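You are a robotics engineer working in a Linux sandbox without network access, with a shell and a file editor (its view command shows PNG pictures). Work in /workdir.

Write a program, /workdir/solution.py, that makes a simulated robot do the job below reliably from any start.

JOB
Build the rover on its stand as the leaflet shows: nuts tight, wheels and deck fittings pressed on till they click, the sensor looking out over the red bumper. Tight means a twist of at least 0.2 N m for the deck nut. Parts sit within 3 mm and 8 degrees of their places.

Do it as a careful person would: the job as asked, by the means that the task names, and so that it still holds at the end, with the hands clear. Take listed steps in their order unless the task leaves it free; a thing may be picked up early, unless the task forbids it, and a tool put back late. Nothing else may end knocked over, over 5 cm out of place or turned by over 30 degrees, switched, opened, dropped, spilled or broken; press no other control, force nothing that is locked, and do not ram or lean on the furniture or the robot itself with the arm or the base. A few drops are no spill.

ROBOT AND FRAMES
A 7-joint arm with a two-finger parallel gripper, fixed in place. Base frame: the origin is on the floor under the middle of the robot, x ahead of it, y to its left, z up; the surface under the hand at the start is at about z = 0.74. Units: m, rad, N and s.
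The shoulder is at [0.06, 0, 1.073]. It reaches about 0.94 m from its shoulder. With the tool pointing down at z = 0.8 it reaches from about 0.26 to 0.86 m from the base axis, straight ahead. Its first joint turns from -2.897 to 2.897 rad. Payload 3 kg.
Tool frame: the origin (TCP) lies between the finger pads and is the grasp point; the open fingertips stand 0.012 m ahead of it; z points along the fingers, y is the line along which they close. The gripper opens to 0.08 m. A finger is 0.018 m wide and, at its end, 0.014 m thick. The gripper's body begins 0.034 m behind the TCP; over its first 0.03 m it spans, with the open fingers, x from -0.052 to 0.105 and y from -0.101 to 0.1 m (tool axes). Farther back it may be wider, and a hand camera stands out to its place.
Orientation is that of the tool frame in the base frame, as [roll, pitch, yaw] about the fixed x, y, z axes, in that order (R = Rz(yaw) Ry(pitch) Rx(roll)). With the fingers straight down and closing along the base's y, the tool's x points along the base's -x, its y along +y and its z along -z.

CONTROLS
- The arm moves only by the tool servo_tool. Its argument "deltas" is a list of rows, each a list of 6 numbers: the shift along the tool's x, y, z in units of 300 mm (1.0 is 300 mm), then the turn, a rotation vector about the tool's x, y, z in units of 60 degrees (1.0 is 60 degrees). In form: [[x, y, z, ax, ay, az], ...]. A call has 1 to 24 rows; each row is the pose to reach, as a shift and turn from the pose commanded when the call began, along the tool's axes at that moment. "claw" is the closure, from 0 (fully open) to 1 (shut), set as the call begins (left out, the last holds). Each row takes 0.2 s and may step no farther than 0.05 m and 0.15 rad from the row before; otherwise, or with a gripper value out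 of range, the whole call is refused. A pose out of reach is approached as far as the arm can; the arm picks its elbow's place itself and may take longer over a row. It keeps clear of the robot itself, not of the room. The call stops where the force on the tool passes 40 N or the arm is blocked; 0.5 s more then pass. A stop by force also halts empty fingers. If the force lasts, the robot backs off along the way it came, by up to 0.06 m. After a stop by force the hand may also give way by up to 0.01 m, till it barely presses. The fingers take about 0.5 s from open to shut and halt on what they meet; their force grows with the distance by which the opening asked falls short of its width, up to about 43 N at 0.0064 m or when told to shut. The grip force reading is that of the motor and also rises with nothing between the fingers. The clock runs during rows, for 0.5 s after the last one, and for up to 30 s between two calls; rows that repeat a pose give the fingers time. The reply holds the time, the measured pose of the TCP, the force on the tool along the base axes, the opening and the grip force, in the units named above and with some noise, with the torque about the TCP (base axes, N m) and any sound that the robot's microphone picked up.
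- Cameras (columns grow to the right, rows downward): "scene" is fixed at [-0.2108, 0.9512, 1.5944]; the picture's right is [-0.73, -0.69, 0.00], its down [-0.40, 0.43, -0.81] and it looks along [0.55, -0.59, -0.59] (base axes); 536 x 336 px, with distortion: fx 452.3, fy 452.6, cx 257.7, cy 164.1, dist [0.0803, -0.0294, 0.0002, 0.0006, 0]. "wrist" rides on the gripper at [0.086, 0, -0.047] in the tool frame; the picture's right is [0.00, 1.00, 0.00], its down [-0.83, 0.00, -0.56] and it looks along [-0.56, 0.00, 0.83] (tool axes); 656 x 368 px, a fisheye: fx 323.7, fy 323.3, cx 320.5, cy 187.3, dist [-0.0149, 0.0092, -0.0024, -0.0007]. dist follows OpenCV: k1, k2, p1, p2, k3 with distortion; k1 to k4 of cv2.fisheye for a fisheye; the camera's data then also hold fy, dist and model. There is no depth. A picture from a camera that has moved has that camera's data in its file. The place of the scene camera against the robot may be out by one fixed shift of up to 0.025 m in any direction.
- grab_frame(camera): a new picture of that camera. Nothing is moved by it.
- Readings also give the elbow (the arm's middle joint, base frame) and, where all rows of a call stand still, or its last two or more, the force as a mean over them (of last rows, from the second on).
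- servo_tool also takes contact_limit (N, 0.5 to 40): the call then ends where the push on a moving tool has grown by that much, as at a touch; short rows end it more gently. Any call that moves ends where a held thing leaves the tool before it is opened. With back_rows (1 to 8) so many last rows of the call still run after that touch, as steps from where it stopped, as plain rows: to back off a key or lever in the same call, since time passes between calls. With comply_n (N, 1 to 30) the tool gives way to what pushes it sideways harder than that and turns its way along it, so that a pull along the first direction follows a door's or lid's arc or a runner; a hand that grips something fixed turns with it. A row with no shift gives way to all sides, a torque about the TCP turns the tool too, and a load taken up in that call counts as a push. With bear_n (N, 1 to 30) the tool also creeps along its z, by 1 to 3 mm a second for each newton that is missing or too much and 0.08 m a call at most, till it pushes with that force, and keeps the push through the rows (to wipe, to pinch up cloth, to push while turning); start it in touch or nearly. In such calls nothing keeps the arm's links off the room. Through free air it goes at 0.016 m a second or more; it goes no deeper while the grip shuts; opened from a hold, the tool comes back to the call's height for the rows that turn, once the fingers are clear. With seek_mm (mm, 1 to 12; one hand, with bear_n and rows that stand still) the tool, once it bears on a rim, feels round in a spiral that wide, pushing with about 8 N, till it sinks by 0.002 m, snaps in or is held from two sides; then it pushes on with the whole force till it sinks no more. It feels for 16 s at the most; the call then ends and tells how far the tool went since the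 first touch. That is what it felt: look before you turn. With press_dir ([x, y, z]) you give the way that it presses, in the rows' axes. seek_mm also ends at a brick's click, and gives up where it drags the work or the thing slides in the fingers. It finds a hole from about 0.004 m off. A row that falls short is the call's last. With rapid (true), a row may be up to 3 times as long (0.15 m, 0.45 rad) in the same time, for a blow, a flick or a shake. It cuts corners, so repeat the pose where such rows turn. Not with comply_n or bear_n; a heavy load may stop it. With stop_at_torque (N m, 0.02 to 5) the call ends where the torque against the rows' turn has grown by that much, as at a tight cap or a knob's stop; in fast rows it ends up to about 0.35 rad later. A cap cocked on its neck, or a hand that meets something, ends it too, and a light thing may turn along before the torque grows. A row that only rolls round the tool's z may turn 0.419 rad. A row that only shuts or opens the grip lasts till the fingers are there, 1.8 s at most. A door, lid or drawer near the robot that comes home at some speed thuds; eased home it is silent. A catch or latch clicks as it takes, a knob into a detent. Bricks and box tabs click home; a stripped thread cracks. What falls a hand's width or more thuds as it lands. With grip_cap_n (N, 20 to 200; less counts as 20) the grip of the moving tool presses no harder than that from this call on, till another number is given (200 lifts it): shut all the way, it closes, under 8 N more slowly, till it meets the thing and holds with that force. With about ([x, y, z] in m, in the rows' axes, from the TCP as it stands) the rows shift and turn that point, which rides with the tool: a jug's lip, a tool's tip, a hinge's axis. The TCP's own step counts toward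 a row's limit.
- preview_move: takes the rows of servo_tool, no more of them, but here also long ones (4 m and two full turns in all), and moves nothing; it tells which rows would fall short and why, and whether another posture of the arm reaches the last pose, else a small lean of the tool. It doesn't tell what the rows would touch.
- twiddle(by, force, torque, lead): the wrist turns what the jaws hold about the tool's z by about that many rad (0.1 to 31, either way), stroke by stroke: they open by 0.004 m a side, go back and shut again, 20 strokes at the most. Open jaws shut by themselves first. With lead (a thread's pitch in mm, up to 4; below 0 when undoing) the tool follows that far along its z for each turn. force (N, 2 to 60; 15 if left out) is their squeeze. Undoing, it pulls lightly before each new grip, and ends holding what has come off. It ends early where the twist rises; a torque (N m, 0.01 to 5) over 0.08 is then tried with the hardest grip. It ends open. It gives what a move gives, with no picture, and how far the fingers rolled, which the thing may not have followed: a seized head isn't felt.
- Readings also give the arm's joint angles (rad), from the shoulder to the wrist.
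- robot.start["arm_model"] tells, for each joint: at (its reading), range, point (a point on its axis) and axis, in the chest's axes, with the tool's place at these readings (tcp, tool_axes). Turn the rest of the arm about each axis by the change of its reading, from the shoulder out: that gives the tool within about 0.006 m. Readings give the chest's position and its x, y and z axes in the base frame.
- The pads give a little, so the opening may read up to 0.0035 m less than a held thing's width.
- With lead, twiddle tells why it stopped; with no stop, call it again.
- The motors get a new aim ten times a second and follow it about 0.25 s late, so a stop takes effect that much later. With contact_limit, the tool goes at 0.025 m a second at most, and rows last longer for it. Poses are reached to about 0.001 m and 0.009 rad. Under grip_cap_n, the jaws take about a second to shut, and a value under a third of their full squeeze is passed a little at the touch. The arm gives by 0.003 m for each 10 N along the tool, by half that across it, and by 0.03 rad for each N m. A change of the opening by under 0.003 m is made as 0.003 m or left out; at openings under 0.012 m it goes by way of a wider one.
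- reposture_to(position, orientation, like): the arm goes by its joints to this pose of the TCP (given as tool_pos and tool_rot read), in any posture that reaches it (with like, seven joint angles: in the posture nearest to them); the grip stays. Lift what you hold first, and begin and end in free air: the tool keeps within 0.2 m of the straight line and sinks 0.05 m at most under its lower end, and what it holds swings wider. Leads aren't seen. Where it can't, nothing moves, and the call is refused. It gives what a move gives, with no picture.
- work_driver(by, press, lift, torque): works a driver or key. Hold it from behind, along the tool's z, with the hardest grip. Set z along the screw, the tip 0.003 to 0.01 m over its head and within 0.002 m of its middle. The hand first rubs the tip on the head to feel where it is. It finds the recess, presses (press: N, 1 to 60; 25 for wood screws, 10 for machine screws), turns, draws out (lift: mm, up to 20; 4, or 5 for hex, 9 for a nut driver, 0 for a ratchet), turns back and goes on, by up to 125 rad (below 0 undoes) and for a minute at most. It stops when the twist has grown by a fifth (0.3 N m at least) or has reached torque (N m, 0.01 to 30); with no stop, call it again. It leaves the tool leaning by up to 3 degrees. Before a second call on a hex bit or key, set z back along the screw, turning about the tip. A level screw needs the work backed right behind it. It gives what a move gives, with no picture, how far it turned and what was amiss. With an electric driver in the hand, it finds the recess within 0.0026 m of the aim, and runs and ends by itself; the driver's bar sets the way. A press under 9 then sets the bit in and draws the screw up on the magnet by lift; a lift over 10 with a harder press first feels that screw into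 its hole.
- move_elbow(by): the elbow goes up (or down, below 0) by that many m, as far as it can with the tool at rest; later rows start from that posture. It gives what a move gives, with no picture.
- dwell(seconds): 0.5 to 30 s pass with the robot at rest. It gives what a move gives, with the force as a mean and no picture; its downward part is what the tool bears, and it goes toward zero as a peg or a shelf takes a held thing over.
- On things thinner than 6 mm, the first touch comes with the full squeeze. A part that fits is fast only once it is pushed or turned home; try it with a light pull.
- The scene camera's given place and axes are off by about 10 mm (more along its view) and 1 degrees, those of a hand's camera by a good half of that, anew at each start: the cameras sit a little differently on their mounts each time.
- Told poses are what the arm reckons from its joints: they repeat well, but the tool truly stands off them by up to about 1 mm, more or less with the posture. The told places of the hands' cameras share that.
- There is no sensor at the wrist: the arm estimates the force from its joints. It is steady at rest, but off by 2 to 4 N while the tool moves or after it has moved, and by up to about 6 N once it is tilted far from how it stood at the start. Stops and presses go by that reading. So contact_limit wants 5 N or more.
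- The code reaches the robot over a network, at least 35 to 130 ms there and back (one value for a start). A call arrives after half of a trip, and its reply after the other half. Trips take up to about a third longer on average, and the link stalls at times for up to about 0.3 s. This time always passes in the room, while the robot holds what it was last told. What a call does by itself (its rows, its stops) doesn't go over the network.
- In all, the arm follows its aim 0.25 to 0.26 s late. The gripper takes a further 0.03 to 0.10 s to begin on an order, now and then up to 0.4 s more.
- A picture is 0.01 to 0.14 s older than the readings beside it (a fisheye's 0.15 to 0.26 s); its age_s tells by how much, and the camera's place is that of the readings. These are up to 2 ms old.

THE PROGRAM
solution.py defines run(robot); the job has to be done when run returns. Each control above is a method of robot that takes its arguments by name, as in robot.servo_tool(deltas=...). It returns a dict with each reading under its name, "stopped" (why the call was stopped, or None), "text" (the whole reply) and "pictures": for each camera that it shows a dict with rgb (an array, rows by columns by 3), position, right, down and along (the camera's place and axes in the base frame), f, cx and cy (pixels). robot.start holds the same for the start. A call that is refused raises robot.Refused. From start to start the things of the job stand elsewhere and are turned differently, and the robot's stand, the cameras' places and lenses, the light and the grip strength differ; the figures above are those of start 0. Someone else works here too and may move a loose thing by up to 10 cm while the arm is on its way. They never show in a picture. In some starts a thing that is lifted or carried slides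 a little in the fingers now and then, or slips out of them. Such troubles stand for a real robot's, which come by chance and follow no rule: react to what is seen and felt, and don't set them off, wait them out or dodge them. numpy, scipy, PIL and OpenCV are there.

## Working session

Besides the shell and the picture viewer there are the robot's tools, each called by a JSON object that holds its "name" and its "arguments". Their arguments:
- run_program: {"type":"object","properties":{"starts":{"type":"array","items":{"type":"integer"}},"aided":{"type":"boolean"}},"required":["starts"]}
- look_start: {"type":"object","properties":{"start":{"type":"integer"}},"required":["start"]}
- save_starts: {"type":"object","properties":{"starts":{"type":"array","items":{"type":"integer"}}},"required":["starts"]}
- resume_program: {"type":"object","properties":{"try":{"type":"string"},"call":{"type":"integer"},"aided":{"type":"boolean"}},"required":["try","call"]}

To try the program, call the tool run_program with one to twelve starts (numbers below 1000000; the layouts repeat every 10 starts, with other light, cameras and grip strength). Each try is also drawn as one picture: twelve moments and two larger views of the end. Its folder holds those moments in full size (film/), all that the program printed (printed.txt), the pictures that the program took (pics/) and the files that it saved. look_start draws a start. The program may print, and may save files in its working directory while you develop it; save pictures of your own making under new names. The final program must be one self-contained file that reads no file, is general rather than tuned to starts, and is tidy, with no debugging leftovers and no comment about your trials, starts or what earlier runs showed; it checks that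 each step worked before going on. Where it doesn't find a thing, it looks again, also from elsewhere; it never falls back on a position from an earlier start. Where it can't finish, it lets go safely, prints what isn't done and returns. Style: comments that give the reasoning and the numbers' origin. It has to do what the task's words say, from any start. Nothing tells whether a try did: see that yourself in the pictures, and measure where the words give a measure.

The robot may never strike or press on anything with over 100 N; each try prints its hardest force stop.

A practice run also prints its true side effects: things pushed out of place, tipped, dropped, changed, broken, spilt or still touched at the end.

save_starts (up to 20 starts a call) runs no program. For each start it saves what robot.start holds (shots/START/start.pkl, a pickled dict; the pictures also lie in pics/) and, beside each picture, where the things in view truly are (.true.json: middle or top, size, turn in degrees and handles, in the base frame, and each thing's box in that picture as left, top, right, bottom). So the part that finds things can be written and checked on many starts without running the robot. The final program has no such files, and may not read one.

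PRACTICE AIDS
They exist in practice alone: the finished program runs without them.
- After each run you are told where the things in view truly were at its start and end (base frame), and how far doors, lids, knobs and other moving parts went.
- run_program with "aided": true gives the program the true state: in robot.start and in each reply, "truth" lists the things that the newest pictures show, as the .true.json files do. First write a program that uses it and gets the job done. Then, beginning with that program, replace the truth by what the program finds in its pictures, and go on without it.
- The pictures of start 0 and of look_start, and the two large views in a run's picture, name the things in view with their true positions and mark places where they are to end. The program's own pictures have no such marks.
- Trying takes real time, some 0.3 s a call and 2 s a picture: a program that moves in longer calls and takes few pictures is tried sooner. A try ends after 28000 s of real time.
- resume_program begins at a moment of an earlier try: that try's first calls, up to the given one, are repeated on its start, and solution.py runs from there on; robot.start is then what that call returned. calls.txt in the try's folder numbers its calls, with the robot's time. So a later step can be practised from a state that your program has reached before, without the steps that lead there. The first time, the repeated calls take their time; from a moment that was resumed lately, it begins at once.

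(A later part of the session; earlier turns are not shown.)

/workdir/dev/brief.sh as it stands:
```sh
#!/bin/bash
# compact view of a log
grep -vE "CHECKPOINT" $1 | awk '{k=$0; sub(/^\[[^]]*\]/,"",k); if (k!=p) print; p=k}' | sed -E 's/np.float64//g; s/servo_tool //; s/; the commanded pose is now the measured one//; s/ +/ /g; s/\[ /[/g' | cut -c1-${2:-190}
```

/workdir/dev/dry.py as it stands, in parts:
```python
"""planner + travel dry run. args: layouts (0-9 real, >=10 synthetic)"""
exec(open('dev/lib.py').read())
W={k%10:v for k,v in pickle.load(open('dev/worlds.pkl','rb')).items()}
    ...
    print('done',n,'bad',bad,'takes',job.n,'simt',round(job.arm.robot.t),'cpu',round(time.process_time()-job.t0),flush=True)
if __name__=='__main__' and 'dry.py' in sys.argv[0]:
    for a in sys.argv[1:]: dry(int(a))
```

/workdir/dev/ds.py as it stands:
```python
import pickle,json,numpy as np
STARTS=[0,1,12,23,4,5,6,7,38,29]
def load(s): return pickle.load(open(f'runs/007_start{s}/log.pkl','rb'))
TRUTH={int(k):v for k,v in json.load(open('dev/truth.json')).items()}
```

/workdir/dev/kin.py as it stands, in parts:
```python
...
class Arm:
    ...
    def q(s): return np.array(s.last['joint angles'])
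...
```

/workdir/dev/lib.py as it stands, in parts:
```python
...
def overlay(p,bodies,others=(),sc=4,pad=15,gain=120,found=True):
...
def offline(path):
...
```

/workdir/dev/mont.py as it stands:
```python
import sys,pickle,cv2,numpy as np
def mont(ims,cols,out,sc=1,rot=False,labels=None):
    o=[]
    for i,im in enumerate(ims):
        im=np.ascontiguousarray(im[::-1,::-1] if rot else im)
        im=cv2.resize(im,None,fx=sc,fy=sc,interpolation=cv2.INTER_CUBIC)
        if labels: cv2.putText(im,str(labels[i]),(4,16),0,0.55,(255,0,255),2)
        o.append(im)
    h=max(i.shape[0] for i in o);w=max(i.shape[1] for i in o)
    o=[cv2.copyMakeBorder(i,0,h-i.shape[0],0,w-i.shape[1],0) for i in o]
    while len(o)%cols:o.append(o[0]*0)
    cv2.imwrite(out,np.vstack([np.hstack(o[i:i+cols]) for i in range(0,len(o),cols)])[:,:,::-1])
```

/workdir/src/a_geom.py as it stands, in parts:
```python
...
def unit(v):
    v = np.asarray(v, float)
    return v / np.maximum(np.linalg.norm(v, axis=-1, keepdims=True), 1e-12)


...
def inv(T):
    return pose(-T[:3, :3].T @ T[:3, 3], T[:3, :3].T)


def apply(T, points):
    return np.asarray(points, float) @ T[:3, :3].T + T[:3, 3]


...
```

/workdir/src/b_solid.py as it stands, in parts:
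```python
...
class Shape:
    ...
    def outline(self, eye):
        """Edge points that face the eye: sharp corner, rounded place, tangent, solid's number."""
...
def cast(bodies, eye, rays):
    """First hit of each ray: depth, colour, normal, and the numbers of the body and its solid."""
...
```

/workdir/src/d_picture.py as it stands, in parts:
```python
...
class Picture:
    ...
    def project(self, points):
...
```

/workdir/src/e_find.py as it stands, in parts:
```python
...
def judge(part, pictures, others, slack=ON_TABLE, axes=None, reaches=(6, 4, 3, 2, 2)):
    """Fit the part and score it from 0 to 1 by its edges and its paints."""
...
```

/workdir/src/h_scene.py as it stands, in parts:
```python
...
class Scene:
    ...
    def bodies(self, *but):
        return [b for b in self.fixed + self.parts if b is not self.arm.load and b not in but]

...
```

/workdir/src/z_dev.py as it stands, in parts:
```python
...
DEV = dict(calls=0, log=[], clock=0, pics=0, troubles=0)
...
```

```bash
cd /workdir; cat src/d_picture.py src/e_find.py
```

```text
# ---------------------------------------------------------------------------
# Pictures, and fitting the shapes' edges to them
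# ---------------------------------------------------------------------------
# Rows: brightness (played down, since shadows change it), red-green, yellow-blue.
OPPONENT = np.array([[0.33, 0.33, 0.33], [0.7, -0.7, 0.0], [0.4, 0.4, -0.8]], np.float32)


class Picture:
    def __init__(self, data, mount=np.eye(4), hand=()):
        self.focal = np.array([data["f"], data["fy"]])
        self.centre = np.array([data["cx"], data["cy"]])
        self.dist, self.fisheye = np.array(data["dist"], float), data["model"] == "fisheye"
        self.told = frame(data["along"], data["right"], data["position"])
        self.T, self.hand = self.told @ mount, list(hand)
        rgb = data["rgb"].astype(np.float32)
        self.size = np.array(rgb.shape[1::-1])
        # The grey table fills most of any picture: its colour gives the cast and the exposure.
        sample = rgb[::4, ::4].reshape(-1, 3)
        grey = (np.ptp(sample, axis=1) < 0.3 * sample.max(1)) & (sample.max(1) > 45)
        self.rgb = rgb / np.median(sample[grey] if grey.any() else sample + 1, 0).astype(np.float32)
        self.channels = self.rgb @ OPPONENT.T

    def labels(self):
        return paints(self)

    @property
    def eye(self):
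        return self.T[:3, 3]

    def project(self, points):
        p = (points - self.eye) @ self.T[:3, :3]
        r, k = np.maximum(np.hypot(p[..., 0], p[..., 1]), 1e-9), self.dist
        if self.fisheye:
            a = np.minimum(np.arctan2(r, p[..., 2]), 1.4)
            a = a * np.polyval([k[3], k[2], k[1], k[0], 1], a * a)
        else:
            a = np.minimum(r / np.maximum(p[..., 2], 1e-6), 1.3)
            a = a * np.polyval([k[4], k[1], k[0], 1], a * a)
        return self.centre + self.focal * p[..., :2] * (a / r)[..., None]

    def rays(self, pixels):
        n = ((np.asarray(pixels, float) - self.centre) / self.focal).reshape(-1, 1, 2)
        undo = cv2.fisheye.undistortPoints if self.fisheye else cv2.undistortPoints
        n = undo(n, np.eye(3), self.dist).reshape(-1, 2)
        return unit(np.c_[n, np.ones(len(n))] @ self.T[:3, :3].T)

    def on_plane(self, pixels, z):
        d = self.rays(pixels)
        return self.eye + d * ((z - self.eye[2]) / np.minimum(d[:, 2:], -0.05))

    def inside(self, pixels, border=4):
        # The fisheye's image circle ends 1.08 rad off its axis.
        lit = np.linalg.norm((pixels - self.centre) / self.focal, axis=-1) < 1.03
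        return lit & (pixels >= border).all(-1) & (pixels < self.size - 1 - border).all(-1)


def sample(image, pixels):
    flat = pixels.reshape(-1, 2).astype(np.float32)
    grid = np.resize(flat, (len(flat) // 512 + 1, 512, 2))
    values = cv2.remap(image, grid, None, cv2.INTER_LINEAR, borderMode=cv2.BORDER_REPLICATE)
    return values.reshape(-1, *image.shape[2:])[:len(flat)].reshape(pixels.shape[:-1] + image.shape[2:])


class Edges:
    """The edges of one body that a picture should show, with the change of colour across each."""

    def __init__(self, picture, body, others):
        self.picture, self.body = picture, body
        sharp, true, along, solid = body.shape.outline(apply(inv(body.T), picture.eye))
        points, along = apply(body.T, sharp), along @ body.T[:3, :3].T
        pixels = picture.project(points)
        tangent = picture.project(points + MM * along) - pixels
        length = np.linalg.norm(tangent, axis=1)
        span = np.linalg.norm(points - picture.eye, axis=1)
        keep = picture.inside(pixels) & (length * span > 0.3 * MM * picture.focal[0])
        self.points, self.solid = true[keep], solid[keep]
        self.normal = unit(tangent[keep]) @ [[0, 1], [-1, 0]]
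        self.change, self.weight, self.colours = np.zeros((0, 3)), np.zeros(0), np.zeros((0, 2), int)
        if not keep.any():
            return
        # Rays close by and a blur's width off, on both sides, tell what meets at the edge.
        probes = pixels[keep] + np.array([-2.6, -0.4, 0.4, 2.6])[:, None, None] * self.normal
        hits = cast([body] + list(others) + picture.hand, picture.eye, picture.rays(probes))
        depth, colour, normal, owner = (h.reshape(4, keep.sum(), *h.shape[1:]) for h in hits)
        own = ((owner[1:3, :, 0] == 0) & (owner[1:3, :, 1] == self.solid)).any(0)
        seen = own & (depth[1:3].min(0) > span[keep] - 2 * MM) & (colour != COLOUR["hand"]).all(0)
        # Upright faces get less light, and so does what lies behind an edge.
        shade = 0.72 + 0.28 * normal[..., 2]
        shade *= np.where(depth > span[keep] + 3.5 * MM, np.where(colour == 0, 0.92, 0.72), 1)
        expected = RGB[colour] * shade[..., None] @ OPPONENT.T
        change = expected[2] - expected[1]
        size = np.linalg.norm(change, axis=1)
        crowd = np.linalg.norm(expected[[0, 3]] - expected[[1, 2]], axis=2).sum(0)
        weight = np.minimum(size / 0.4, 1) / (1 + (3 * crowd / (size + 1e-6)) ** 2)
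        weight *= np.minimum(length[keep] * body.shape.step / MM / 3, 1)  # points 3 px apart count fully
        seen &= (size > 0.08) & (weight > 0.03)
        self.points, self.solid, self.normal = self.points[seen], self.solid[seen], self.normal[seen]
        self.change, self.weight, self.colours = unit(change[seen]), weight[seen], colour[1:3].T[seen]

    def pixels(self):
        return self.picture.project(apply(self.body.T, self.points))

    def search(self, reach):
        """Find each edge within reach (px) of where it is expected."""
        steps = np.arange(-2 * int(reach + 2.5), 2 * int(reach + 2.5) + 1) / 2
        start = self.pixels()
        line = start[:, None] + steps[:, None] * self.normal[:, None]
        side = (self.normal @ [[0, 1], [-1, 0]])[:, None]
        profile = sum(sample(self.picture.channels, line + k * side) for k in (-1, 0, 1)) / 3
        value = np.einsum("nsc,nc->ns", profile, self.change)
        slope = (value[:, 3:-1] - value[:, 1:-3] + value[:, 4:] - value[:, :-4]) / 3
        left, peak, right, at = slope[:, :-2], slope[:, 1:-1], slope[:, 2:], steps[3:-3]
        merit = np.where((peak >= left) & (peak > right), peak, 0) * np.exp(-(at / reach) ** 2)
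        i, j = np.arange(len(merit)), merit.argmax(1)
        left, peak, right = left[i, j], peak[i, j], right[i, j]
        offset = at[j] + np.clip(0.25 * (right - left) / np.maximum(2 * peak - left - right, 1e-6), -0.5, 0.5)
        self.found = start + offset[:, None] * self.normal
        # The grain makes slopes of about 0.01 a pixel.
        self.strength = np.clip((peak - 0.012) / 0.04, 0, 1) * (merit[i, j] > 0)

    def misfit(self):
        return ((self.found - self.pixels()) * self.normal).sum(1)

    def jacobian(self, T):
        """Pixels along the normal for a twist of the body, given in the frame T."""
        points = apply(self.body.T, self.points)
        shifted = self.picture.project(points + 1e-5 * T[:3, :3].T[:, None]) - self.picture.project(points)
        slope = (shifted * self.normal).sum(2).T / 1e-5
        return np.hstack([slope, np.cross(apply(inv(T), points), slope)])


def twist(x):
    return pose(x[:3]) @ turn(x[3:])


def agreement(edges):
    """The share of the expected edges that the pictures show in place, and their total weight."""
    total = sum(e.weight.sum() for e in edges)
    met = sum((e.weight * e.strength * np.exp(-(e.misfit() / 1.3) ** 2)).sum() for e in edges)
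    return met / max(total, 1e-6), total


def fit(body, pictures, others, slack, axes=None, reaches=(6, 4, 3, 2, 2)):
    """Move the body so that its edges meet those of the pictures.

    slack holds how far it may be expected to shift along and turn about the three
    axes (default: the base's), about its middle.  Returns the agreement and its weight."""
    home = body.T
    F = pose(body.middle, None if axes is None else axes[:3, :3])
    x = np.zeros(6)
    for k, reach in enumerate(reaches):
        if k in (0, len(reaches) - 3):
            edges = [e for e in (Edges(p, body, others) for p in pictures) if len(e.points)]
        for e in edges:
            e.search(reach)
        for _ in range(3):
            H = np.diag(1 / np.maximum(slack, 1e-7) ** 2)
            g = -H @ x
            for e in edges:
                r, J = e.misfit(), e.jacobian(moved(F, F[:3, :3] @ x[:3]))
                w = e.weight * e.strength / (1 + (r / (0.3 * reach)) ** 2) ** 2
                H, g = H + J.T @ (w[:, None] * J), g + J.T @ (w * r)
            x = x + np.linalg.solve(H, g)
            body.T = F @ twist(x) @ inv(F) @ home
    return agreement(edges)


def calibrate(bodies, pictures, others, mount):
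    """Fit the bodies, which stand level, and the camera's mount together.  Returns the mount.

    The told place of the camera is off by about 6 mm and 0.6 degrees, always alike.  Each
    picture is also off by a little of its own, since the arm's readings are not exact."""
    nb = 6 * len(bodies)
    slack = np.r_[[8 * MM] * 3, [1 * DEG] * 3,
                  np.tile([1, 1, 1, 1e-5, 1e-5, 1], len(bodies)),
                  np.tile([0.15 * MM] * 3 + [0.03 * DEG] * 3, len(pictures))]
    x = np.r_[mount[:3, 3], rotvec(mount), np.zeros(len(slack) - 6)]
    homes = [b.T for b in bodies]
    for reach in (14, 10, 7, 5, 3, 2, 2):
        edges = [(i, j, Edges(p, b, [o for o in bodies + others if o is not b]))
                 for i, b in enumerate(bodies) for j, p in enumerate(pictures)]
        edges = [item for item in edges if len(item[2].points)]
        for _, _, e in edges:
            e.search(reach)
        for _ in range(3):
            H = np.diag(1 / slack ** 2)
            g = -H @ x
            for i, j, e in edges:
                r, camera = e.misfit(), -e.jacobian(e.picture.T)
                J = np.hstack([camera, e.jacobian(pose(e.body.T[:3, 3])), camera])
                k = np.r_[0:6, 6 + 6 * i:12 + 6 * i, 6 + nb + 6 * j:12 + nb + 6 * j]
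                w = e.weight * e.strength / (1 + (r / (0.3 * reach)) ** 2) ** 2
                H[np.ix_(k, k)] += J.T @ (w[:, None] * J)
                g[k] += J.T @ (w * r)
            x = x + np.linalg.solve(H, g)
            for body, home, d in zip(bodies, homes, x[6:6 + nb].reshape(-1, 6)):
                body.T = pose(home[:3, 3] + d[:3], turn(d[3:])[:3, :3] @ home[:3, :3])
            for picture, d in zip(pictures, x[6 + nb:].reshape(-1, 6)):
                picture.T = picture.told @ twist(x[:6]) @ twist(d)
    return twist(x[:6]), agreement([e for i, _, e in edges if i == 0])[0]


# ---------------------------------------------------------------------------
# Finding things: colour blobs say where to try, a drawn template says how the
# thing lies, and its edges then give the exact pose.
# ---------------------------------------------------------------------------
UNKNOWN = COLOUR["hand"]


def match_table():
    """MATCH[expected, seen]: +1 where a pixel bears a paint out, -1 where it belies it."""
    M = 2 * np.eye(len(PAINT)) - 1
    c = COLOUR
    M[c["brass"], c["yellow"]] = 1
    M[[c["brass"], c["yellow"]], c["wood"]] = 0  # yellow blurred into grey
    M[c["white"], c["wood"]] = 0  # white lit by the cradle
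    M[c["label"], [c["white"], c["table"], c["black"], c["wood"]]] = 1, 0, 0, 0  # it has print on it
    M[c["steel"], [c["table"], c["white"], c["black"]]] = 0, 0.6, -0.4
    M[c["hole"], [c["table"], c["black"], c["wood"], c["yellow"], c["white"], c["orange"]]] = 0.5, 1, 0.5, 0, 0, 0
    M[:, UNKNOWN] = M[UNKNOWN] = M[c["table"]] = 0
    return M


MATCH = match_table()


def paints(picture):
    """The paint of each pixel.  The limits lie midway between the paints' hues and saturations."""
    hue, sat, value = cv2.split(cv2.cvtColor(cv2.GaussianBlur(picture.rgb, (3, 3), 0.6), cv2.COLOR_RGB2HSV))
    hue = (hue + 60) % 360 - 60
    label = np.where(sat < 0.33, COLOUR["table"], UNKNOWN).astype(np.uint8)
    label[(value < 0.45) & (sat < 0.5)] = COLOUR["black"]
    for name, low, high, least in (("wood", 20, 48, 0.33), ("blue", 205, 240, 0.5), ("red", -25, 11, 0.5),
                                   ("orange", 11, 30, 0.66), ("yellow", 31, 64, 0.62), ("green", 95, 155, 0.33)):
        label[(hue > low) & (hue < high) & (sat > least) & (value > (0.45 if name == "wood" else 0.18))] = COLOUR[name]
    # White is grey that is brighter than any 45 mm square of grey it could be part of.
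    grey = label == COLOUR["table"]
    span = (picture.eye[2] - TABLE_Z) / max(-picture.T[2, 2], 0.6)
    square = np.ones((int(picture.focal[0] * 0.045 / span) | 1,) * 2, np.uint8)
    inner = cv2.erode(grey.astype(np.uint8), np.ones((5, 5), np.uint8)) > 0
    floor = cv2.erode(np.where(inner, cv2.blur(value, (5, 5)), 9).astype(np.float32), square)
    ground = cv2.dilate(np.where(floor < 9, floor, 0).astype(np.float32), square)
    label[grey & (value > 1.2 * ground)] = COLOUR["white"]
    columns, rows = np.meshgrid(*map(np.arange, picture.size))
    label[~picture.inside(np.dstack([columns, rows]), 1)] = UNKNOWN
    return cover(picture, label, picture.hand)


def cover(picture, label, bodies):
    """Blot these bodies out of a picture of labels."""
    for body in bodies:
        for solid in body.shape.solids:
            points = apply(body.T @ solid.T, solid.points)
            points = points[unit(points - picture.eye) @ picture.T[:3, 2] > 0.3]
            if len(points) > 2:
                hull = cv2.convexHull(np.round(picture.project(points)).astype(np.int32))
                cv2.fillConvexPoly(label, hull, UNKNOWN)
                cv2.polylines(label, [hull], True, UNKNOWN, 3)
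    return label


def blobs(picture, label, colour, z):
    """Middle (at height z) and area of each patch of one paint."""
    mask = cv2.morphologyEx((label == colour).astype(np.uint8), cv2.MORPH_OPEN, np.ones((2, 2), np.uint8))
    _, _, stats, centres = cv2.connectedComponentsWithStats(mask)
    keep = np.flatnonzero(stats[1:, 4] > 12) + 1
    if not len(keep):
        return []
    points = picture.on_plane(centres[keep], z)
    areas = stats[keep, 4] * ((points - picture.eye) ** 2).sum(1) / picture.focal.prod()
    return list(zip(points, areas))


def template(picture, body, count, others=()):
    """A grid of pixels over the body, the paint that each should show, and the grid's pitch."""
    reach = picture.focal[0] * body.shape.radius / np.linalg.norm(body.middle - picture.eye) * 1.1
    steps = np.linspace(-reach, reach, count)
    pixels = picture.project(body.middle) + np.stack(np.meshgrid(steps, steps), -1).reshape(-1, 2)
    _, colour, normal, owner = cast([body, *others], picture.eye, picture.rays(pixels))
    colour[(colour == COLOUR["white"]) & (normal[:, 2] < 0.7)] = COLOUR["steel"]  # in shade it is as grey as the table
    hit = owner[:, 0] == 0
    return pixels[hit], colour[hit], steps[1] - steps[0]


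def look_up(label, pixels):
    u = np.clip(np.round(pixels).astype(int), 0, np.array(label.shape[::-1]) - 1)
    return label[u[..., 1], u[..., 0]]


def slide(picture, label, body, count, stride):
    """Slide the body's template over the labels: the best share of it borne out, and the pose there."""
    pixels, colour, pitch = template(picture, body, count)
    steps = np.arange(-6, 7) * pitch * stride
    shifts = np.stack(np.meshgrid(steps, steps), -1).reshape(-1, 2)
    score = MATCH[colour, look_up(label, pixels + shifts[:, None])].sum(1) - 1e-3 * np.abs(shifts).sum(1)
    best = score.argmax()
    middle = picture.on_plane(picture.project(body.middle) + shifts[best], body.middle[2])[0]
    return score[best] / max(len(colour), 1), moved(body.T, middle - body.middle)


def spun(T, about, angle):
    """T turned about the upright through a point."""
    return pose(about) @ rot_z(angle) @ pose(-about) @ T


def guesses(picture, label, kind, rests, spot):
    """The poses near the spot under which the kind best covers the labels."""
    rough = []
    for rest in rests:
        alike = kind.fold if abs(rest[2, 2]) > 0.9 else 1
        turns = 24 // alike if alike else 1
        trials = [slide(picture, label, Part(kind, shift(*spot[:2]) @ rot_z(i * 15 * DEG) @ rest), 20, 1.2)
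                  for i in range(turns)]
        rough += [t for i, t in enumerate(trials) if t[0] >= max(trials[i - 1][0], trials[(i + 1) % turns][0])]
    rough.sort(key=lambda t: -t[0])
    fine = [max((slide(picture, label, Part(kind, spun(T, apply(T, kind.shape.middle), a * DEG)), 32, 0.4)
                 for a in (0, -5, 5, -10, 10)), key=lambda t: t[0])
            for share, T in rough[:4] if share > max(0.1, 0.65 * rough[0][0])]
    return [T for share, T in fine if share > max(0.15, 0.7 * max(f[0] for f in fine))]


def likeness(body, pictures, others):
    """How well the paints agree, from -1 to 1.  Small patches, like a wheel's cap, weigh more than their share."""
    total, count = np.zeros(len(PAINT)), np.zeros(len(PAINT))
    for picture in pictures:
        pixels, colour, _ = template(picture, body, 40, others)
        seen = look_up(picture.labels, pixels)
        told = (seen != UNKNOWN) & (~np.isin(colour, (COLOUR["steel"], COLOUR["label"])) | (MATCH[colour, seen] != 0))
        np.add.at(total, colour[told], MATCH[colour, seen][told])
        np.add.at(count, colour[told], 1)
    return (total / np.sqrt(count + 9)).sum() / max((count / np.sqrt(count + 9)).sum(), 1e-6)


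def seeing(body, pictures, most):
    """The nearest of the pictures that have the body in their frame."""
    fit_in = [p for p in pictures if p.inside(p.project(body.middle), 8)]
    return sorted(fit_in, key=lambda p: np.linalg.norm(p.eye - body.middle))[:most]


def near(body, others, distance=0.12):
    return [o for o in others if o is not body and
            np.linalg.norm(o.middle - body.middle) < distance + o.shape.radius + body.shape.radius]


# A part on the table may shift and turn on it; the table's height is known to about half a millimetre.
ON_TABLE = np.array([10 * MM, 10 * MM, 0.3 * MM, 0.2 * DEG, 0.2 * DEG, 20 * DEG])


SURE = 0.45  # a score that only the real thing gets, even from afar
FAIR = 0.33  # look-alikes stay under 0.3


def judge(part, pictures, others, slack=ON_TABLE, axes=None, reaches=(6, 4, 3, 2, 2)):
    """Fit the part and score it from 0 to 1 by its edges and its paints."""
    others = near(part, others)
    share, weight = fit(part, pictures, others, slack, axes, reaches)
    part.share = share * min(weight / 8, 1)
    part.score = part.share * max(likeness(part, pictures, others), 0)
    return part.score


def overlap(a, b):
    inner = apply(a.T, 0.5 * (a.shape.points[::5] + a.shape.middle))
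    return b.distance(inner).min() < 0


def search(kind, wanted, pictures, known, where, fallen=False):
    """What looks like this kind at places that `where` admits, the best first."""
    rests = kind.laid + kind.fallen * fallen
    height = apply(rests[0], kind.shape.middle)[2]
    size = kind.shape.radius ** 2
    seeds = []
    for picture in pictures:
        label = cover(picture, picture.labels.copy(), known)
        seeds += [(np.linalg.norm(spot - picture.eye) * (1 + abs(np.log(area / size / 1.3))), spot, picture, label)
                  for spot, area in blobs(picture, label, kind.key, height)
                  if 0.08 * size < area < 8 * size and where(spot)]
    best = []
    for _, spot, picture, label in sorted(seeds, key=lambda s: s[0]):
        if any(p.score > SURE and np.linalg.norm(p.middle - spot) < 0.9 * kind.shape.radius for p in best):
            continue
        for T in guesses(picture, label, kind, rests, spot):
            part = Part(kind, T)
            judge(part, seeing(part, pictures, 3), known)
            rivals = [p for p in best if overlap(part, p)]
            if part.score > max([0.1] + [p.score for p in rivals]) and \
                    not any(overlap(part, o) for o in near(part, known, 0)):
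                best = [p for p in best if p not in rivals] + [part]
        if sum(p.score > SURE for p in best) >= wanted:
            break
    return sorted(best, key=lambda p: -p.score)


def find_leaflet(pictures, chassis):
    """The leaflet leans back at 60 degrees behind the rover; its white foot is a long straight edge on the table."""
    back, across = np.meshgrid(np.arange(0.1, 0.5, 0.004), np.arange(-0.6, 0.6, 0.005), indexing="ij")
    grid = np.stack([-back, across, 0 * back], -1)
    best = -np.inf, None
    for yaw in np.arange(-26, 27, 2) * DEG:
        F = pose(np.r_[chassis.T[:2, 3], TABLE_Z]) @ rot_z(heading(chassis.T[:, 0]) + yaw)
        step, count = np.zeros((2, len(back) - 3, back.shape[1]))
        for picture in pictures:
            pixels = picture.project(apply(F, grid))
            white, seen = sample(picture.rgb, pixels).min(2), look_up(picture.labels, pixels) != UNKNOWN
            both = seen[3:] & seen[:-3]
            step += both * (np.clip(white[3:] - np.maximum(white[:-3], 0.85), 0, 0.35) - 0.1)
            count += both
        score = cv2.blur(step / np.maximum(count, 1), (int(LEAFLET_WIDTH / 0.005), 1), borderType=cv2.BORDER_CONSTANT)
        i, j = np.unravel_index(score.argmax(), score.shape)
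        if score[i, j] > best[0]:
            best = score[i, j], F @ pose(grid[i + 1, j]) @ rot_y(60 * DEG)
    return Body(LEAFLET, best[1]) if best[0] > 0.06 else None
```

```bash
cd /workdir; export OMP_NUM_THREADS=1; cat > dev/t20.py <<'E'
exec(open('dev/lib.py').read())
ims=[]
for run,call in [(109,532),(109,548),(109,556),(109,568),(109,581),(109,597),(107,466),(107,457),(107,481)]:
    job=offline(f'runs/015_start{run}/p{call:04d}.pkl');p=job.pic
    s=[q for q in job.scene.parts if q.kind.name=='sensor'][0]
    print(run,call,s.middle,[ {k:t[k] for k in t if k!='box'} for t in DEV['truth'] if 'sensor' in t['name']])
    im=overlay(p,[s],job.scene.bodies(s),sc=3,pad=30,gain=125)
    im=cv2.resize(im,None,fx=420/max(im.shape[:2]),fy=420/max(im.shape[:2]),interpolation=cv2.INTER_AREA)
    cv2.putText(im,f"{run} {call}",(5,20),0,0.7,(255,255,0),2);ims.append(im)
mont(ims,3,'v/a.png',1)
E
python3 dev/t20.py; dev/brief.sh runs/015_start107/log.txt | tail -32
```

```text
109 532 [0.562 0.258 0.751] []
109 548 [0.508 0.248 0.794] []
109 556 [0.507 0.247 0.764] []
109 568 [0.499 0.246 0.763] []
109 581 [0.498 0.237 0.764] []
109 597 [0.41  0.382 0.878] []
107 466 [0.533 0.277 0.764] []
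107 457 [0.533 0.278 0.794] []
107 481 [0.41  0.454 0.878] []
[438 t1175 c120] confirm beacon [0.74] 0.8921 [-0.94 2.17 -0.01] [0.01 0.01 7.19] truth beacon light off [-0.4 1.9 0.4] yaw 110.0 tilt 0
[440 t1180 c120] gripped beacon 0.0153 0.016 [0.25 1.34 0.39] [-0.09 0.19 0.07] [0.3 0.9 -1.6] lean 0.0142
[443 t1185 c121] in hand beacon 0.0838 0.9077 [0.15 -0.25 -1.62] [0.01 -2.2 0. ] 0.0153 truth beacon light off [-1.4 -0.1 0.1] yaw 118.0 tilt 0
[443 t1185 c121] SLID
[443 t1185 c121] rover 0.7408 136.7216 [-0.09 -0.58 0. ] [0. 0. 0.13] truth rover deck off [0. 1.4 1.8] yaw -45.0 tilt 0
[445 t1188 c121] deltas=7 contact_limit=10 F [-3.3, 1.6, 0.6] M [-0.12, -0.24, -0.11] w 0.0153 ['stopped in row 4: TOUCH']
[445 t1188 c121] short 7.9355 [-0.34 -0.14 -0.01] [0.23 0.02 -0.45]
[446 t1199 c121] deltas=3 bear_n=25 press_dir=[-0.042 0.004 0.999] seek_mm=4 F [-2.1, 0.4, -0.1] M [-0.2, -0.27, -0.19] w 0.0153 ['the tool went since the first touch: [-0.0017, 0.0013, -0.0
[446 t1199 c121] short -0.4649 [-2.53 0.03 -0.11] [0.38 -0.1 0.18]
[449 t1202 c121] seated beacon 0.9181 37.6447 [-0.73 0.89 0.5 ] [0.54 0.2 0. ] truth beacon light off [0.8 -0.4 2. ] yaw 118.0 tilt 1
[450 t1203 c122] MOVE sensor [0.5518 0.2549 0.7511] cost 3.2732 to [0.5339 0.2777 0.7405] [0. 0. 1.]
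[452 t1206 c122] confirm sensor [0.83] 0.8981 [-0.09 -0.43 0.38] [0.04 0.02 -0. ] truth rover wheel off [70. -177.6 -53.8] yaw 49.0 tilt 91
[454 t1212 c122] gripped sensor 0.0456 0.046 [0.41 0.39 0.2 ] [0.01 0.07 -0.04] [-2. 2.7 -0.3] lean 45.0201
[457 t1219 c123] in hand sensor 0.4839 0.466 [1.4 -0.09 -1.17] [-0.03 3.14 -0.01] 0.0456 truth rover wheel off [-18.3 160.1 30.5] yaw 49.0 tilt 91
[459 t1223 c123] deltas=6 contact_limit=7 F [-1.3, 0.5, -0.6] M [-0.2, 0.1, -0.09] w 0.0456 ['stopped in row 5: TOUCH']
[459 t1223 c123] put sensor [0.19 -0.04 1.69] [0.07 -0.1 -0.26]
[463 t1227 c123] FIT sensor [0.533 0.2772 0.7635] cost 0.5523
[466 t1234 c124] confirm sensor [0.24] 0.4318 [-0.77 -0.92 -0.04] [0.01 -0.01 -0.46] truth rover wheel off [51.2 -154.6 -41.5] yaw 49.0 tilt 91
[466 t1234 c124] TROUBLE the sensor is not where it was
[473 t1245 c124] rover 0.6945 127.5347 [-1.02 -0.96 0. ] [-0. -0. -0.35] truth rover deck off [1. 1.8 1.8] yaw -45.0 tilt 0
[473 t1245 c125] confirm sensor [0.41] 0.6206 [0.15 -0.91 0.1 ] [0. 0.01 0.3 ] truth rover wheel off [50.4 -155.1 -41.4] yaw 49.0 tilt 91
[473 t1245 c125] FIT sensor [0.5324 0.2779 0.7636] cost 0.9616
[476 t1255 c125] confirm sensor [0.35] 0.5163 [1.85 0.75 -0.04] [0. 0.02 -0.2 ] truth rover wheel off [49.2 -156.6 -41.4] yaw 49.0 tilt 91
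[478 t1261 c125] gripped sensor 0.0456 0.046 [0.48 -0.34 -0.04] [0.09 -0.02 0.31] [-2.4 1.6 -0.1] lean 0.0191
[481 t1266 c126] in hand sensor 0.0394 0.3863 [-1.99 -0.06 -0.47] [0.06 3.18 -0.04] 0.0456 truth beacon light off [0.1 37.1 -46.2] yaw 142.0 tilt 0
[481 t1266 c126] rover 0.8287 92.8056 [0.29 0.54 -0. ] [-0. -0. -0.04] truth rover deck off [1.2 1.3 1.8] yaw -45.0 tilt 0
[483 t1269 c126] deltas=7 contact_limit=10 F [-0.1, 1.1, -2.4] M [-0.15, 0.0, 0.09] w 0.0456 ['stopped in row 6: TOUCH']
[483 t1269 c126] short 7.0916 [0.32 0.5 -0. ] [-0.2 0.21 0.28]
[484 t1276 c126] deltas=3 bear_n=25 press_dir=[-0.003 -0.003 1. ] seek_mm=4 F [-1.9, -1.2, 0.0] M [0.08, -0.42, -0.06] w 0.0456 ['the tool went since the first touch: [-0.0037, -0.0038, -0.0
[484 t1276 c126] short -1.8239 [-4.75 0.22 0. ] [-0.08 0.09 0.17]
[487 t1279 c126] seated sensor 0.2642 117.1311 [0.47 -0.17 0.48] [0.17 0.69 -0.32] truth beacon light off [-25.2 27.9 13.1] yaw 118.0 tilt 0
[491 t1287 c126] end; pictures 104
```

View /workdir/v/a.png

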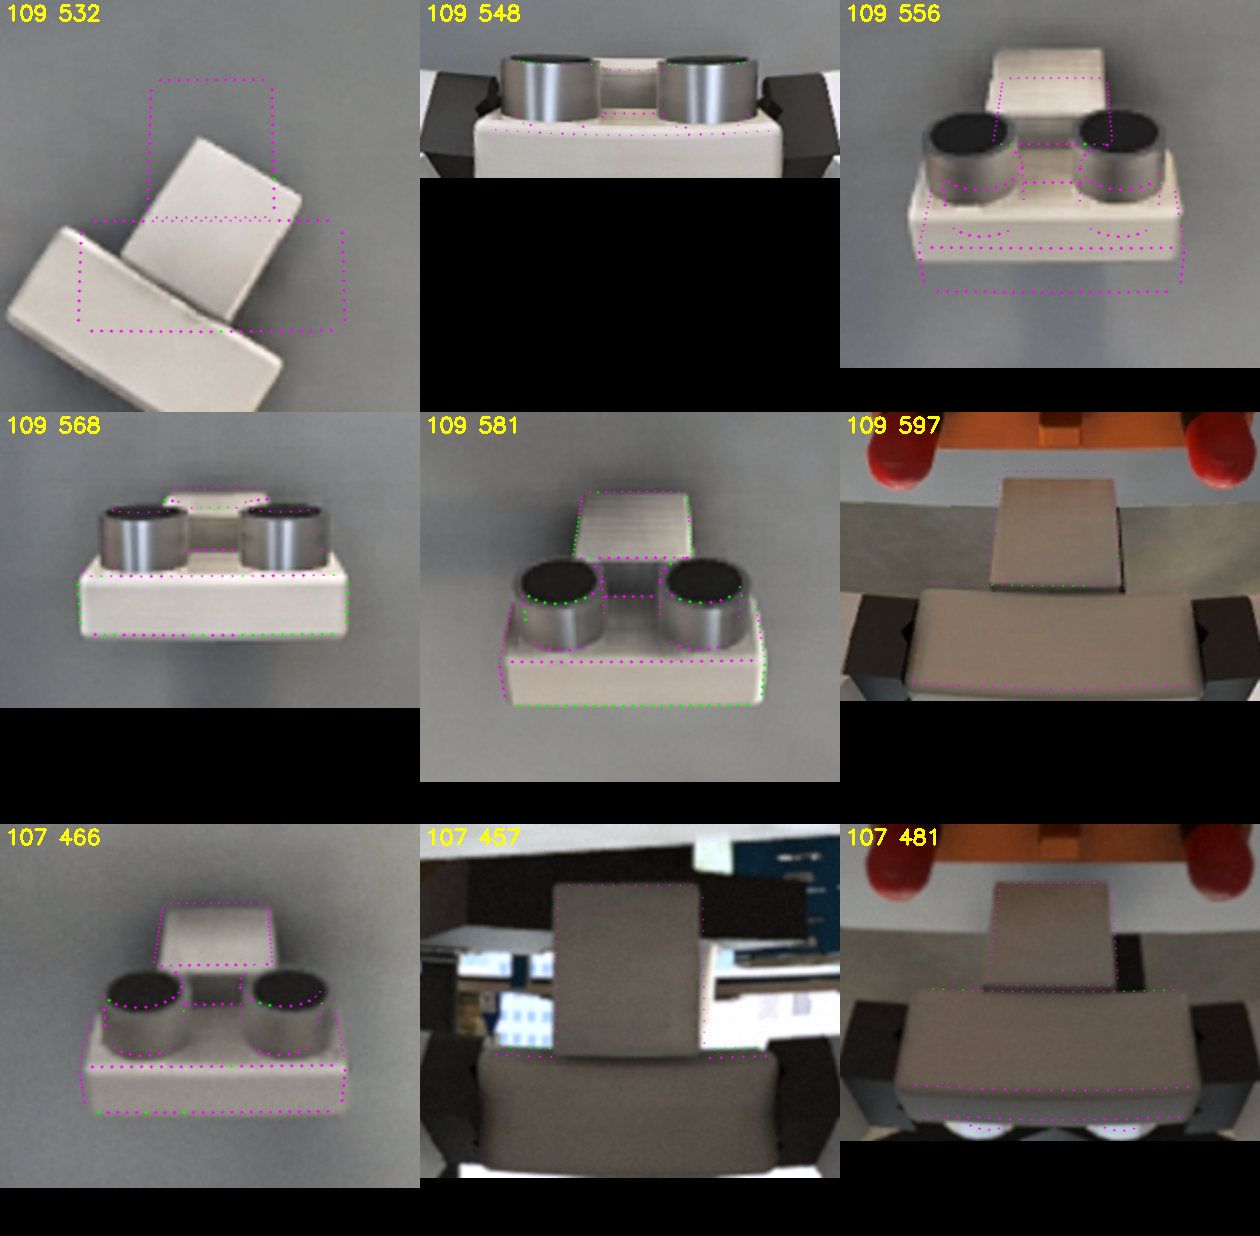

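```bash
cd /workdir; cat src/b_solid.py; ls runs/015_start109/p05[6-9]*.pkl runs/015_start107/p04[6-9]*.pkl
```

```text
# ---------------------------------------------------------------------------
# Solids.  Every thing is a few boxes, rods and balls.  The same shapes serve
# to predict edges in a picture and to keep the hand clear.
# ---------------------------------------------------------------------------
TABLE_Z = 0.7405

# Colours (R, G, B) of upward faces in a picture scaled so that the table is 1, 1, 1.
PAINT = {
    "table": (1.0, 1.0, 1.0),
    "blue": (0.25, 0.5, 1.05),
    "orange": (1.55, 0.66, 0.17),
    "red": (1.4, 0.25, 0.22),
    "yellow": (1.5, 1.15, 0.2),
    "brass": (1.15, 0.78, 0.12),
    "green": (0.2, 0.75, 0.28),
    "wood": (1.3, 1.0, 0.6),
    "black": (0.3, 0.3, 0.3),
    "white": (1.4, 1.4, 1.38),
    "label": (1.4, 1.4, 1.38),
    "steel": (1.2, 1.2, 1.2),
    "paper": (1.5, 1.5, 1.45),
    "hole": (0.3, 0.3, 0.3),
    "hand": (0.5, 0.5, 0.5),
}
COLOUR = {name: i for i, name in enumerate(PAINT)}
RGB = np.array(list(PAINT.values()))


class Solid:
    def __init__(self, kind, colour, T, half, bevel=0.0):
        self.kind, self.colour, self.T = kind, COLOUR[colour], T
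        self.half, self.bevel = np.asarray(half, float), bevel
        self.radius = np.linalg.norm(self.half)
        self.points = self.skin(np.clip(self.radius / 4, 3 * MM, 10 * MM))

    def distance(self, p):
        """Signed distance of points given in the solid's own frame."""
        if self.kind == "ball":
            return np.linalg.norm(p, axis=-1) - self.half[0]
        if self.kind == "rod":
            q = np.stack([np.hypot(p[..., 0], p[..., 1]), np.abs(p[..., 2])], -1) - self.half[1:]
        else:
            q = np.abs(p) - self.half
        return np.linalg.norm(np.maximum(q, 0), axis=-1) + np.minimum(q.max(-1), 0)

    def hit(self, o, d):
        """Depth (inf for a miss) and normal where the rays from o along d enter."""
        d = np.where(np.abs(d) < 1e-9, 1e-9, d)
        t0, t1 = (-self.half - o) / d, (self.half - o) / d
        near, far = np.minimum(t0, t1), np.maximum(t0, t1)
        normal = -np.sign(d) * np.eye(3)[near.argmax(1)]
        near, far = near.max(1), far.min(1)
        if self.kind != "box":
            round_axes = np.array([1, 1, self.kind == "ball"])
            e, c = d * round_axes, o * round_axes
            a, b = (e * e).sum(1), e @ c
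            root = b * b - a * (c @ c - self.half[0] ** 2)
            width = np.sqrt(np.maximum(root, 0))
            enter, leave = (-b - width) / a, (-b + width) / a
            side = enter >= near
            normal[side] = (c + e[side] * enter[side, None]) / self.half[0]
            near, far = np.maximum(near, enter), np.where(root > 0, np.minimum(far, leave), -1)
        return np.where((near < far) & (near > 0), near, np.inf), normal

    def edges(self, step):
        """Points along the fixed edges, with the normals of the two faces that meet there."""
        rows = [np.zeros((0, 9))]
        if self.kind == "box":
            for a, s, t in itertools.product(range(3), (-1, 1), (-1, 1)):
                along, n1, n2 = np.roll(np.eye(3), -a, 0) * [[1], [s], [t]]
                u = spread(self.half[a] - self.bevel, step)
                p = (n1 + n2) * self.half + np.outer(u, along)
                rows.append(np.hstack([p, np.tile(np.r_[n1, n2], (len(p), 1))]))
        elif self.kind == "rod":
            out = ring(max(12, int(2 * np.pi * self.half[0] / step)))
            for s in (-1, 1):
                rows.append(np.hstack([(out + s * EZ) * self.half, out, np.tile(s * EZ, (len(out), 1))]))
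        return np.vstack(rows)

    def limb(self, eye, step):
        """Points and tangents where the round surface turns away from the eye."""
        r = self.half[0]
        if self.kind == "ball":
            F = frame(eye, np.array([0.6, 0.48, 0.64]))[:3, :3]
            out = ring(int(2 * np.pi * r / step))
            return r * out @ F.T, np.cross(EZ, out) @ F.T
        reach = np.hypot(eye[0], eye[1])
        if self.kind == "box" or reach <= r:
            return np.zeros((0, 3)), np.zeros((0, 3))
        u = np.outer(spread(self.half[2] - self.bevel, step), EZ)
        p = np.vstack([r * level(heading(eye) + s * np.arccos(r / reach)) + u for s in (-1, 1)])
        return p, np.tile(EZ, (len(p), 1))

    def skin(self, step):
        """Points all over the surface, corners included."""
        if self.kind == "box":
            axes = [np.linspace(-h, h, int(2 * h / step) + 2) for h in self.half]
            p = np.stack(np.meshgrid(*axes), -1).reshape(-1, 3)
            return p[(np.abs(p) > self.half - 1e-9).any(1)]
        r, h = self.half[1:]
        out = ring(max(8, int(2 * np.pi * r / step)))
        if self.kind == "ball":
            return np.vstack([r * (out * np.cos(a) + EZ * np.sin(a)) for a in np.linspace(-1.4, 1.4, 7)])
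        side = [r * out + z * EZ for z in np.linspace(-h, h, int(2 * h / step) + 2)]
        ends = [k * ring(max(3, int(2 * np.pi * k / step))) + z * EZ
                for k in np.arange(r - step, 0, -step) for z in (-h, h)]
        return np.vstack(side + ends)


def spread(half, step):
    n = int(2 * half / step + 0.3)
    return (np.arange(n) - (n - 1) / 2) * step


def ring(n):
    a = np.arange(n) * 2 * np.pi / n
    return np.stack([np.cos(a), np.sin(a), 0 * a], 1)


def box(colour, x, y, z, bevel=0.0):
    """Each extent is (from, to) in mm, or one number for -it to +it."""
    low, high = np.array([sorted(e) if np.ndim(e) else (-e, e) for e in (x, y, z)]).T * MM
    return Solid("box", colour, pose((low + high) / 2), (high - low) / 2, bevel * MM)


def rod(colour, radius, axis, span, at=(0, 0, 0), bevel=0.0):
    middle = (np.array(at) + np.mean(span) * axis) * MM
    half = np.array([radius, radius, np.ptp(span) / 2]) * MM
    return Solid("rod", colour, frame(axis, np.roll(axis, 1), middle), half, bevel * MM)


def ball(colour, radius, at):
    return Solid("ball", colour, pose(np.array(at) * MM), [radius * MM] * 3)


class Shape:
    def __init__(self, *solids):
        self.solids = solids
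        self.points = np.vstack([apply(s.T, s.skin(3.5 * MM if s.radius < 0.15 else 10 * MM)) for s in solids])
        low, high = self.points.min(0), self.points.max(0)
        self.middle = (low + high) / 2
        self.radius = np.linalg.norm(self.points - self.middle, axis=1).max()
        self.step = np.clip(self.radius / 20, 1.2 * MM, 3 * MM)
        self.edges = [s.edges(self.step) for s in solids]

    def outline(self, eye):
        """Edge points that face the eye: sharp corner, rounded place, tangent, solid's number."""
        rows = []
        for i, (solid, edges) in enumerate(zip(self.solids, self.edges)):
            e = apply(inv(solid.T), eye)
            p, n1, n2 = np.split(edges, 3, 1)
            f1, f2 = (n1 * (e - p)).sum(1, keepdims=True), (n2 * (e - p)).sum(1, keepdims=True)
            # On a rounded edge the outline lies where the normal is square to the view.
            m = unit(np.where(f1 * f2 < 0, n1 * np.abs(f2) + n2 * np.abs(f1), n1 + n2))
            keep = np.maximum(f1, f2)[:, 0] > 0
            limb, along = solid.limb(e, self.step)
            sharp = np.vstack([p[keep], limb])
            true = np.vstack([(p + solid.bevel * (m - n1 - n2))[keep], limb])
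            along = np.vstack([np.cross(n1, n2)[keep], along]) @ solid.T[:3, :3].T
            rows.append(np.c_[apply(solid.T, sharp), apply(solid.T, true), along, np.full(len(sharp), i)])
        rows = np.vstack(rows)
        return rows[:, 0:3], rows[:, 3:6], rows[:, 6:9], rows[:, 9].astype(int)


class Body:
    """A shape at a pose in the base frame."""

    def __init__(self, shape, T):
        self.shape, self.T = shape, T

    @property
    def middle(self):
        return apply(self.T, self.shape.middle)

    def distance(self, points):
        p = apply(inv(self.T), points)
        return np.min([s.distance(apply(inv(s.T), p)) for s in self.shape.solids], 0)


def cast(bodies, eye, rays):
    """First hit of each ray: depth, colour, normal, and the numbers of the body and its solid."""
    n = len(rays)
    depth = np.where(rays[:, 2] < 0, (TABLE_Z - 0.005 - eye[2]) / np.minimum(rays[:, 2], -1e-6), 9.0)
    colour, normal, owner = np.zeros(n, int), np.tile(EZ, (n, 1)), np.full((n, 2), -1)

    def passing(middle, radius):
        v = middle - eye
        return np.flatnonzero(rays @ v > np.sqrt(max(v @ v - radius ** 2, 0)) - 1e-9 - (v @ v < radius ** 2))

    for b, body in enumerate(bodies):
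        if not len(passing(body.middle, body.shape.radius)):
            continue
        for s, solid in enumerate(body.shape.solids):
            T = body.T @ solid.T
            i = passing(T[:3, 3], solid.radius)
            if len(i):
                t, face = solid.hit((eye - T[:3, 3]) @ T[:3, :3], rays[i] @ T[:3, :3])
                first = t < depth[i]
                i = i[first]
                depth[i], colour[i], owner[i] = t[first], solid.colour, (b, s)
                normal[i] = face[first] @ T[:3, :3].T
    return depth, colour, normal, owner
runs/015_start107/p0466.pkl
runs/015_start107/p0469.pkl
runs/015_start107/p0471.pkl
runs/015_start107/p0473.pkl
runs/015_start107/p0476.pkl
runs/015_start107/p0481.pkl
runs/015_start107/p0487.pkl
runs/015_start107/p0491.pkl
runs/015_start109/p0561.pkl
runs/015_start109/p0564.pkl
runs/015_start109/p0566.pkl
runs/015_start109/p0568.pkl
runs/015_start109/p0573.pkl
runs/015_start109/p0581.pkl
runs/015_start109/p0584.pkl
runs/015_start109/p0586.pkl
runs/015_start109/p0588.pkl
runs/015_start109/p0590.pkl
runs/015_start109/p0597.pkl
```

```bash
cd /workdir; export OMP_NUM_THREADS=1; cat > dev/t20.py <<'E'
exec(open('dev/lib.py').read())
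import os
ims=[]
def wire(p,b,sc=4,pad=25):
    U=p.project(apply(b.T,b.shape.points))
    lo=np.clip(U.min(0)-pad,0,p.size-20).astype(int);hi=np.clip(U.max(0)+pad,lo+20,p.size).astype(int)
    sc=420/max(hi-lo)
    im=np.clip(p.rgb[lo[1]:hi[1],lo[0]:hi[0]]*140,0,255).astype(np.uint8)
    im=cv2.resize(im,None,fx=sc,fy=sc,interpolation=cv2.INTER_CUBIC)
    sharp,true,_,_=b.shape.outline(apply(inv(b.T),p.eye))
    P=apply(b.T,true); d=cast([b],p.eye,unit(P-p.eye))[0]
    for u in p.project(P[d>np.linalg.norm(P-p.eye,axis=1)-0.002]):
        cv2.circle(im,tuple((((u-lo+0.5)*sc-0.5)*4).astype(int)),4,(255,0,255),-1,cv2.LINE_AA,2)
    return im
if __name__=='__main__':
  for run,calls in [(109,(584,586,588,590)),(107,(469,471,473,476))]:
    jobs=[offline(f'runs/015_start{run}/p{c:04d}.pkl') for c in calls]
    s=[q for q in jobs[-1].scene.parts if q.kind.name=='sensor'][0]
    pics=[j.pic for j in jobs]
    print(judge(s,pics,jobs[-1].scene.bodies(s)),s.share,s.middle)
    for p,c in zip(pics,calls):
        im=wire(p,s); cv2.putText(im,f"{run} {c}",(5,20),0,0.7,(255,255,0),2);ims.append(im)
  mont(ims,4,'v/a.png',1)
E
python3 dev/t20.py
```

```text
0.45267970463706764 0.6793972224350118 [0.498 0.236 0.764]
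0.31577406676028413 0.46737447607926913 [0.532 0.277 0.764]
```

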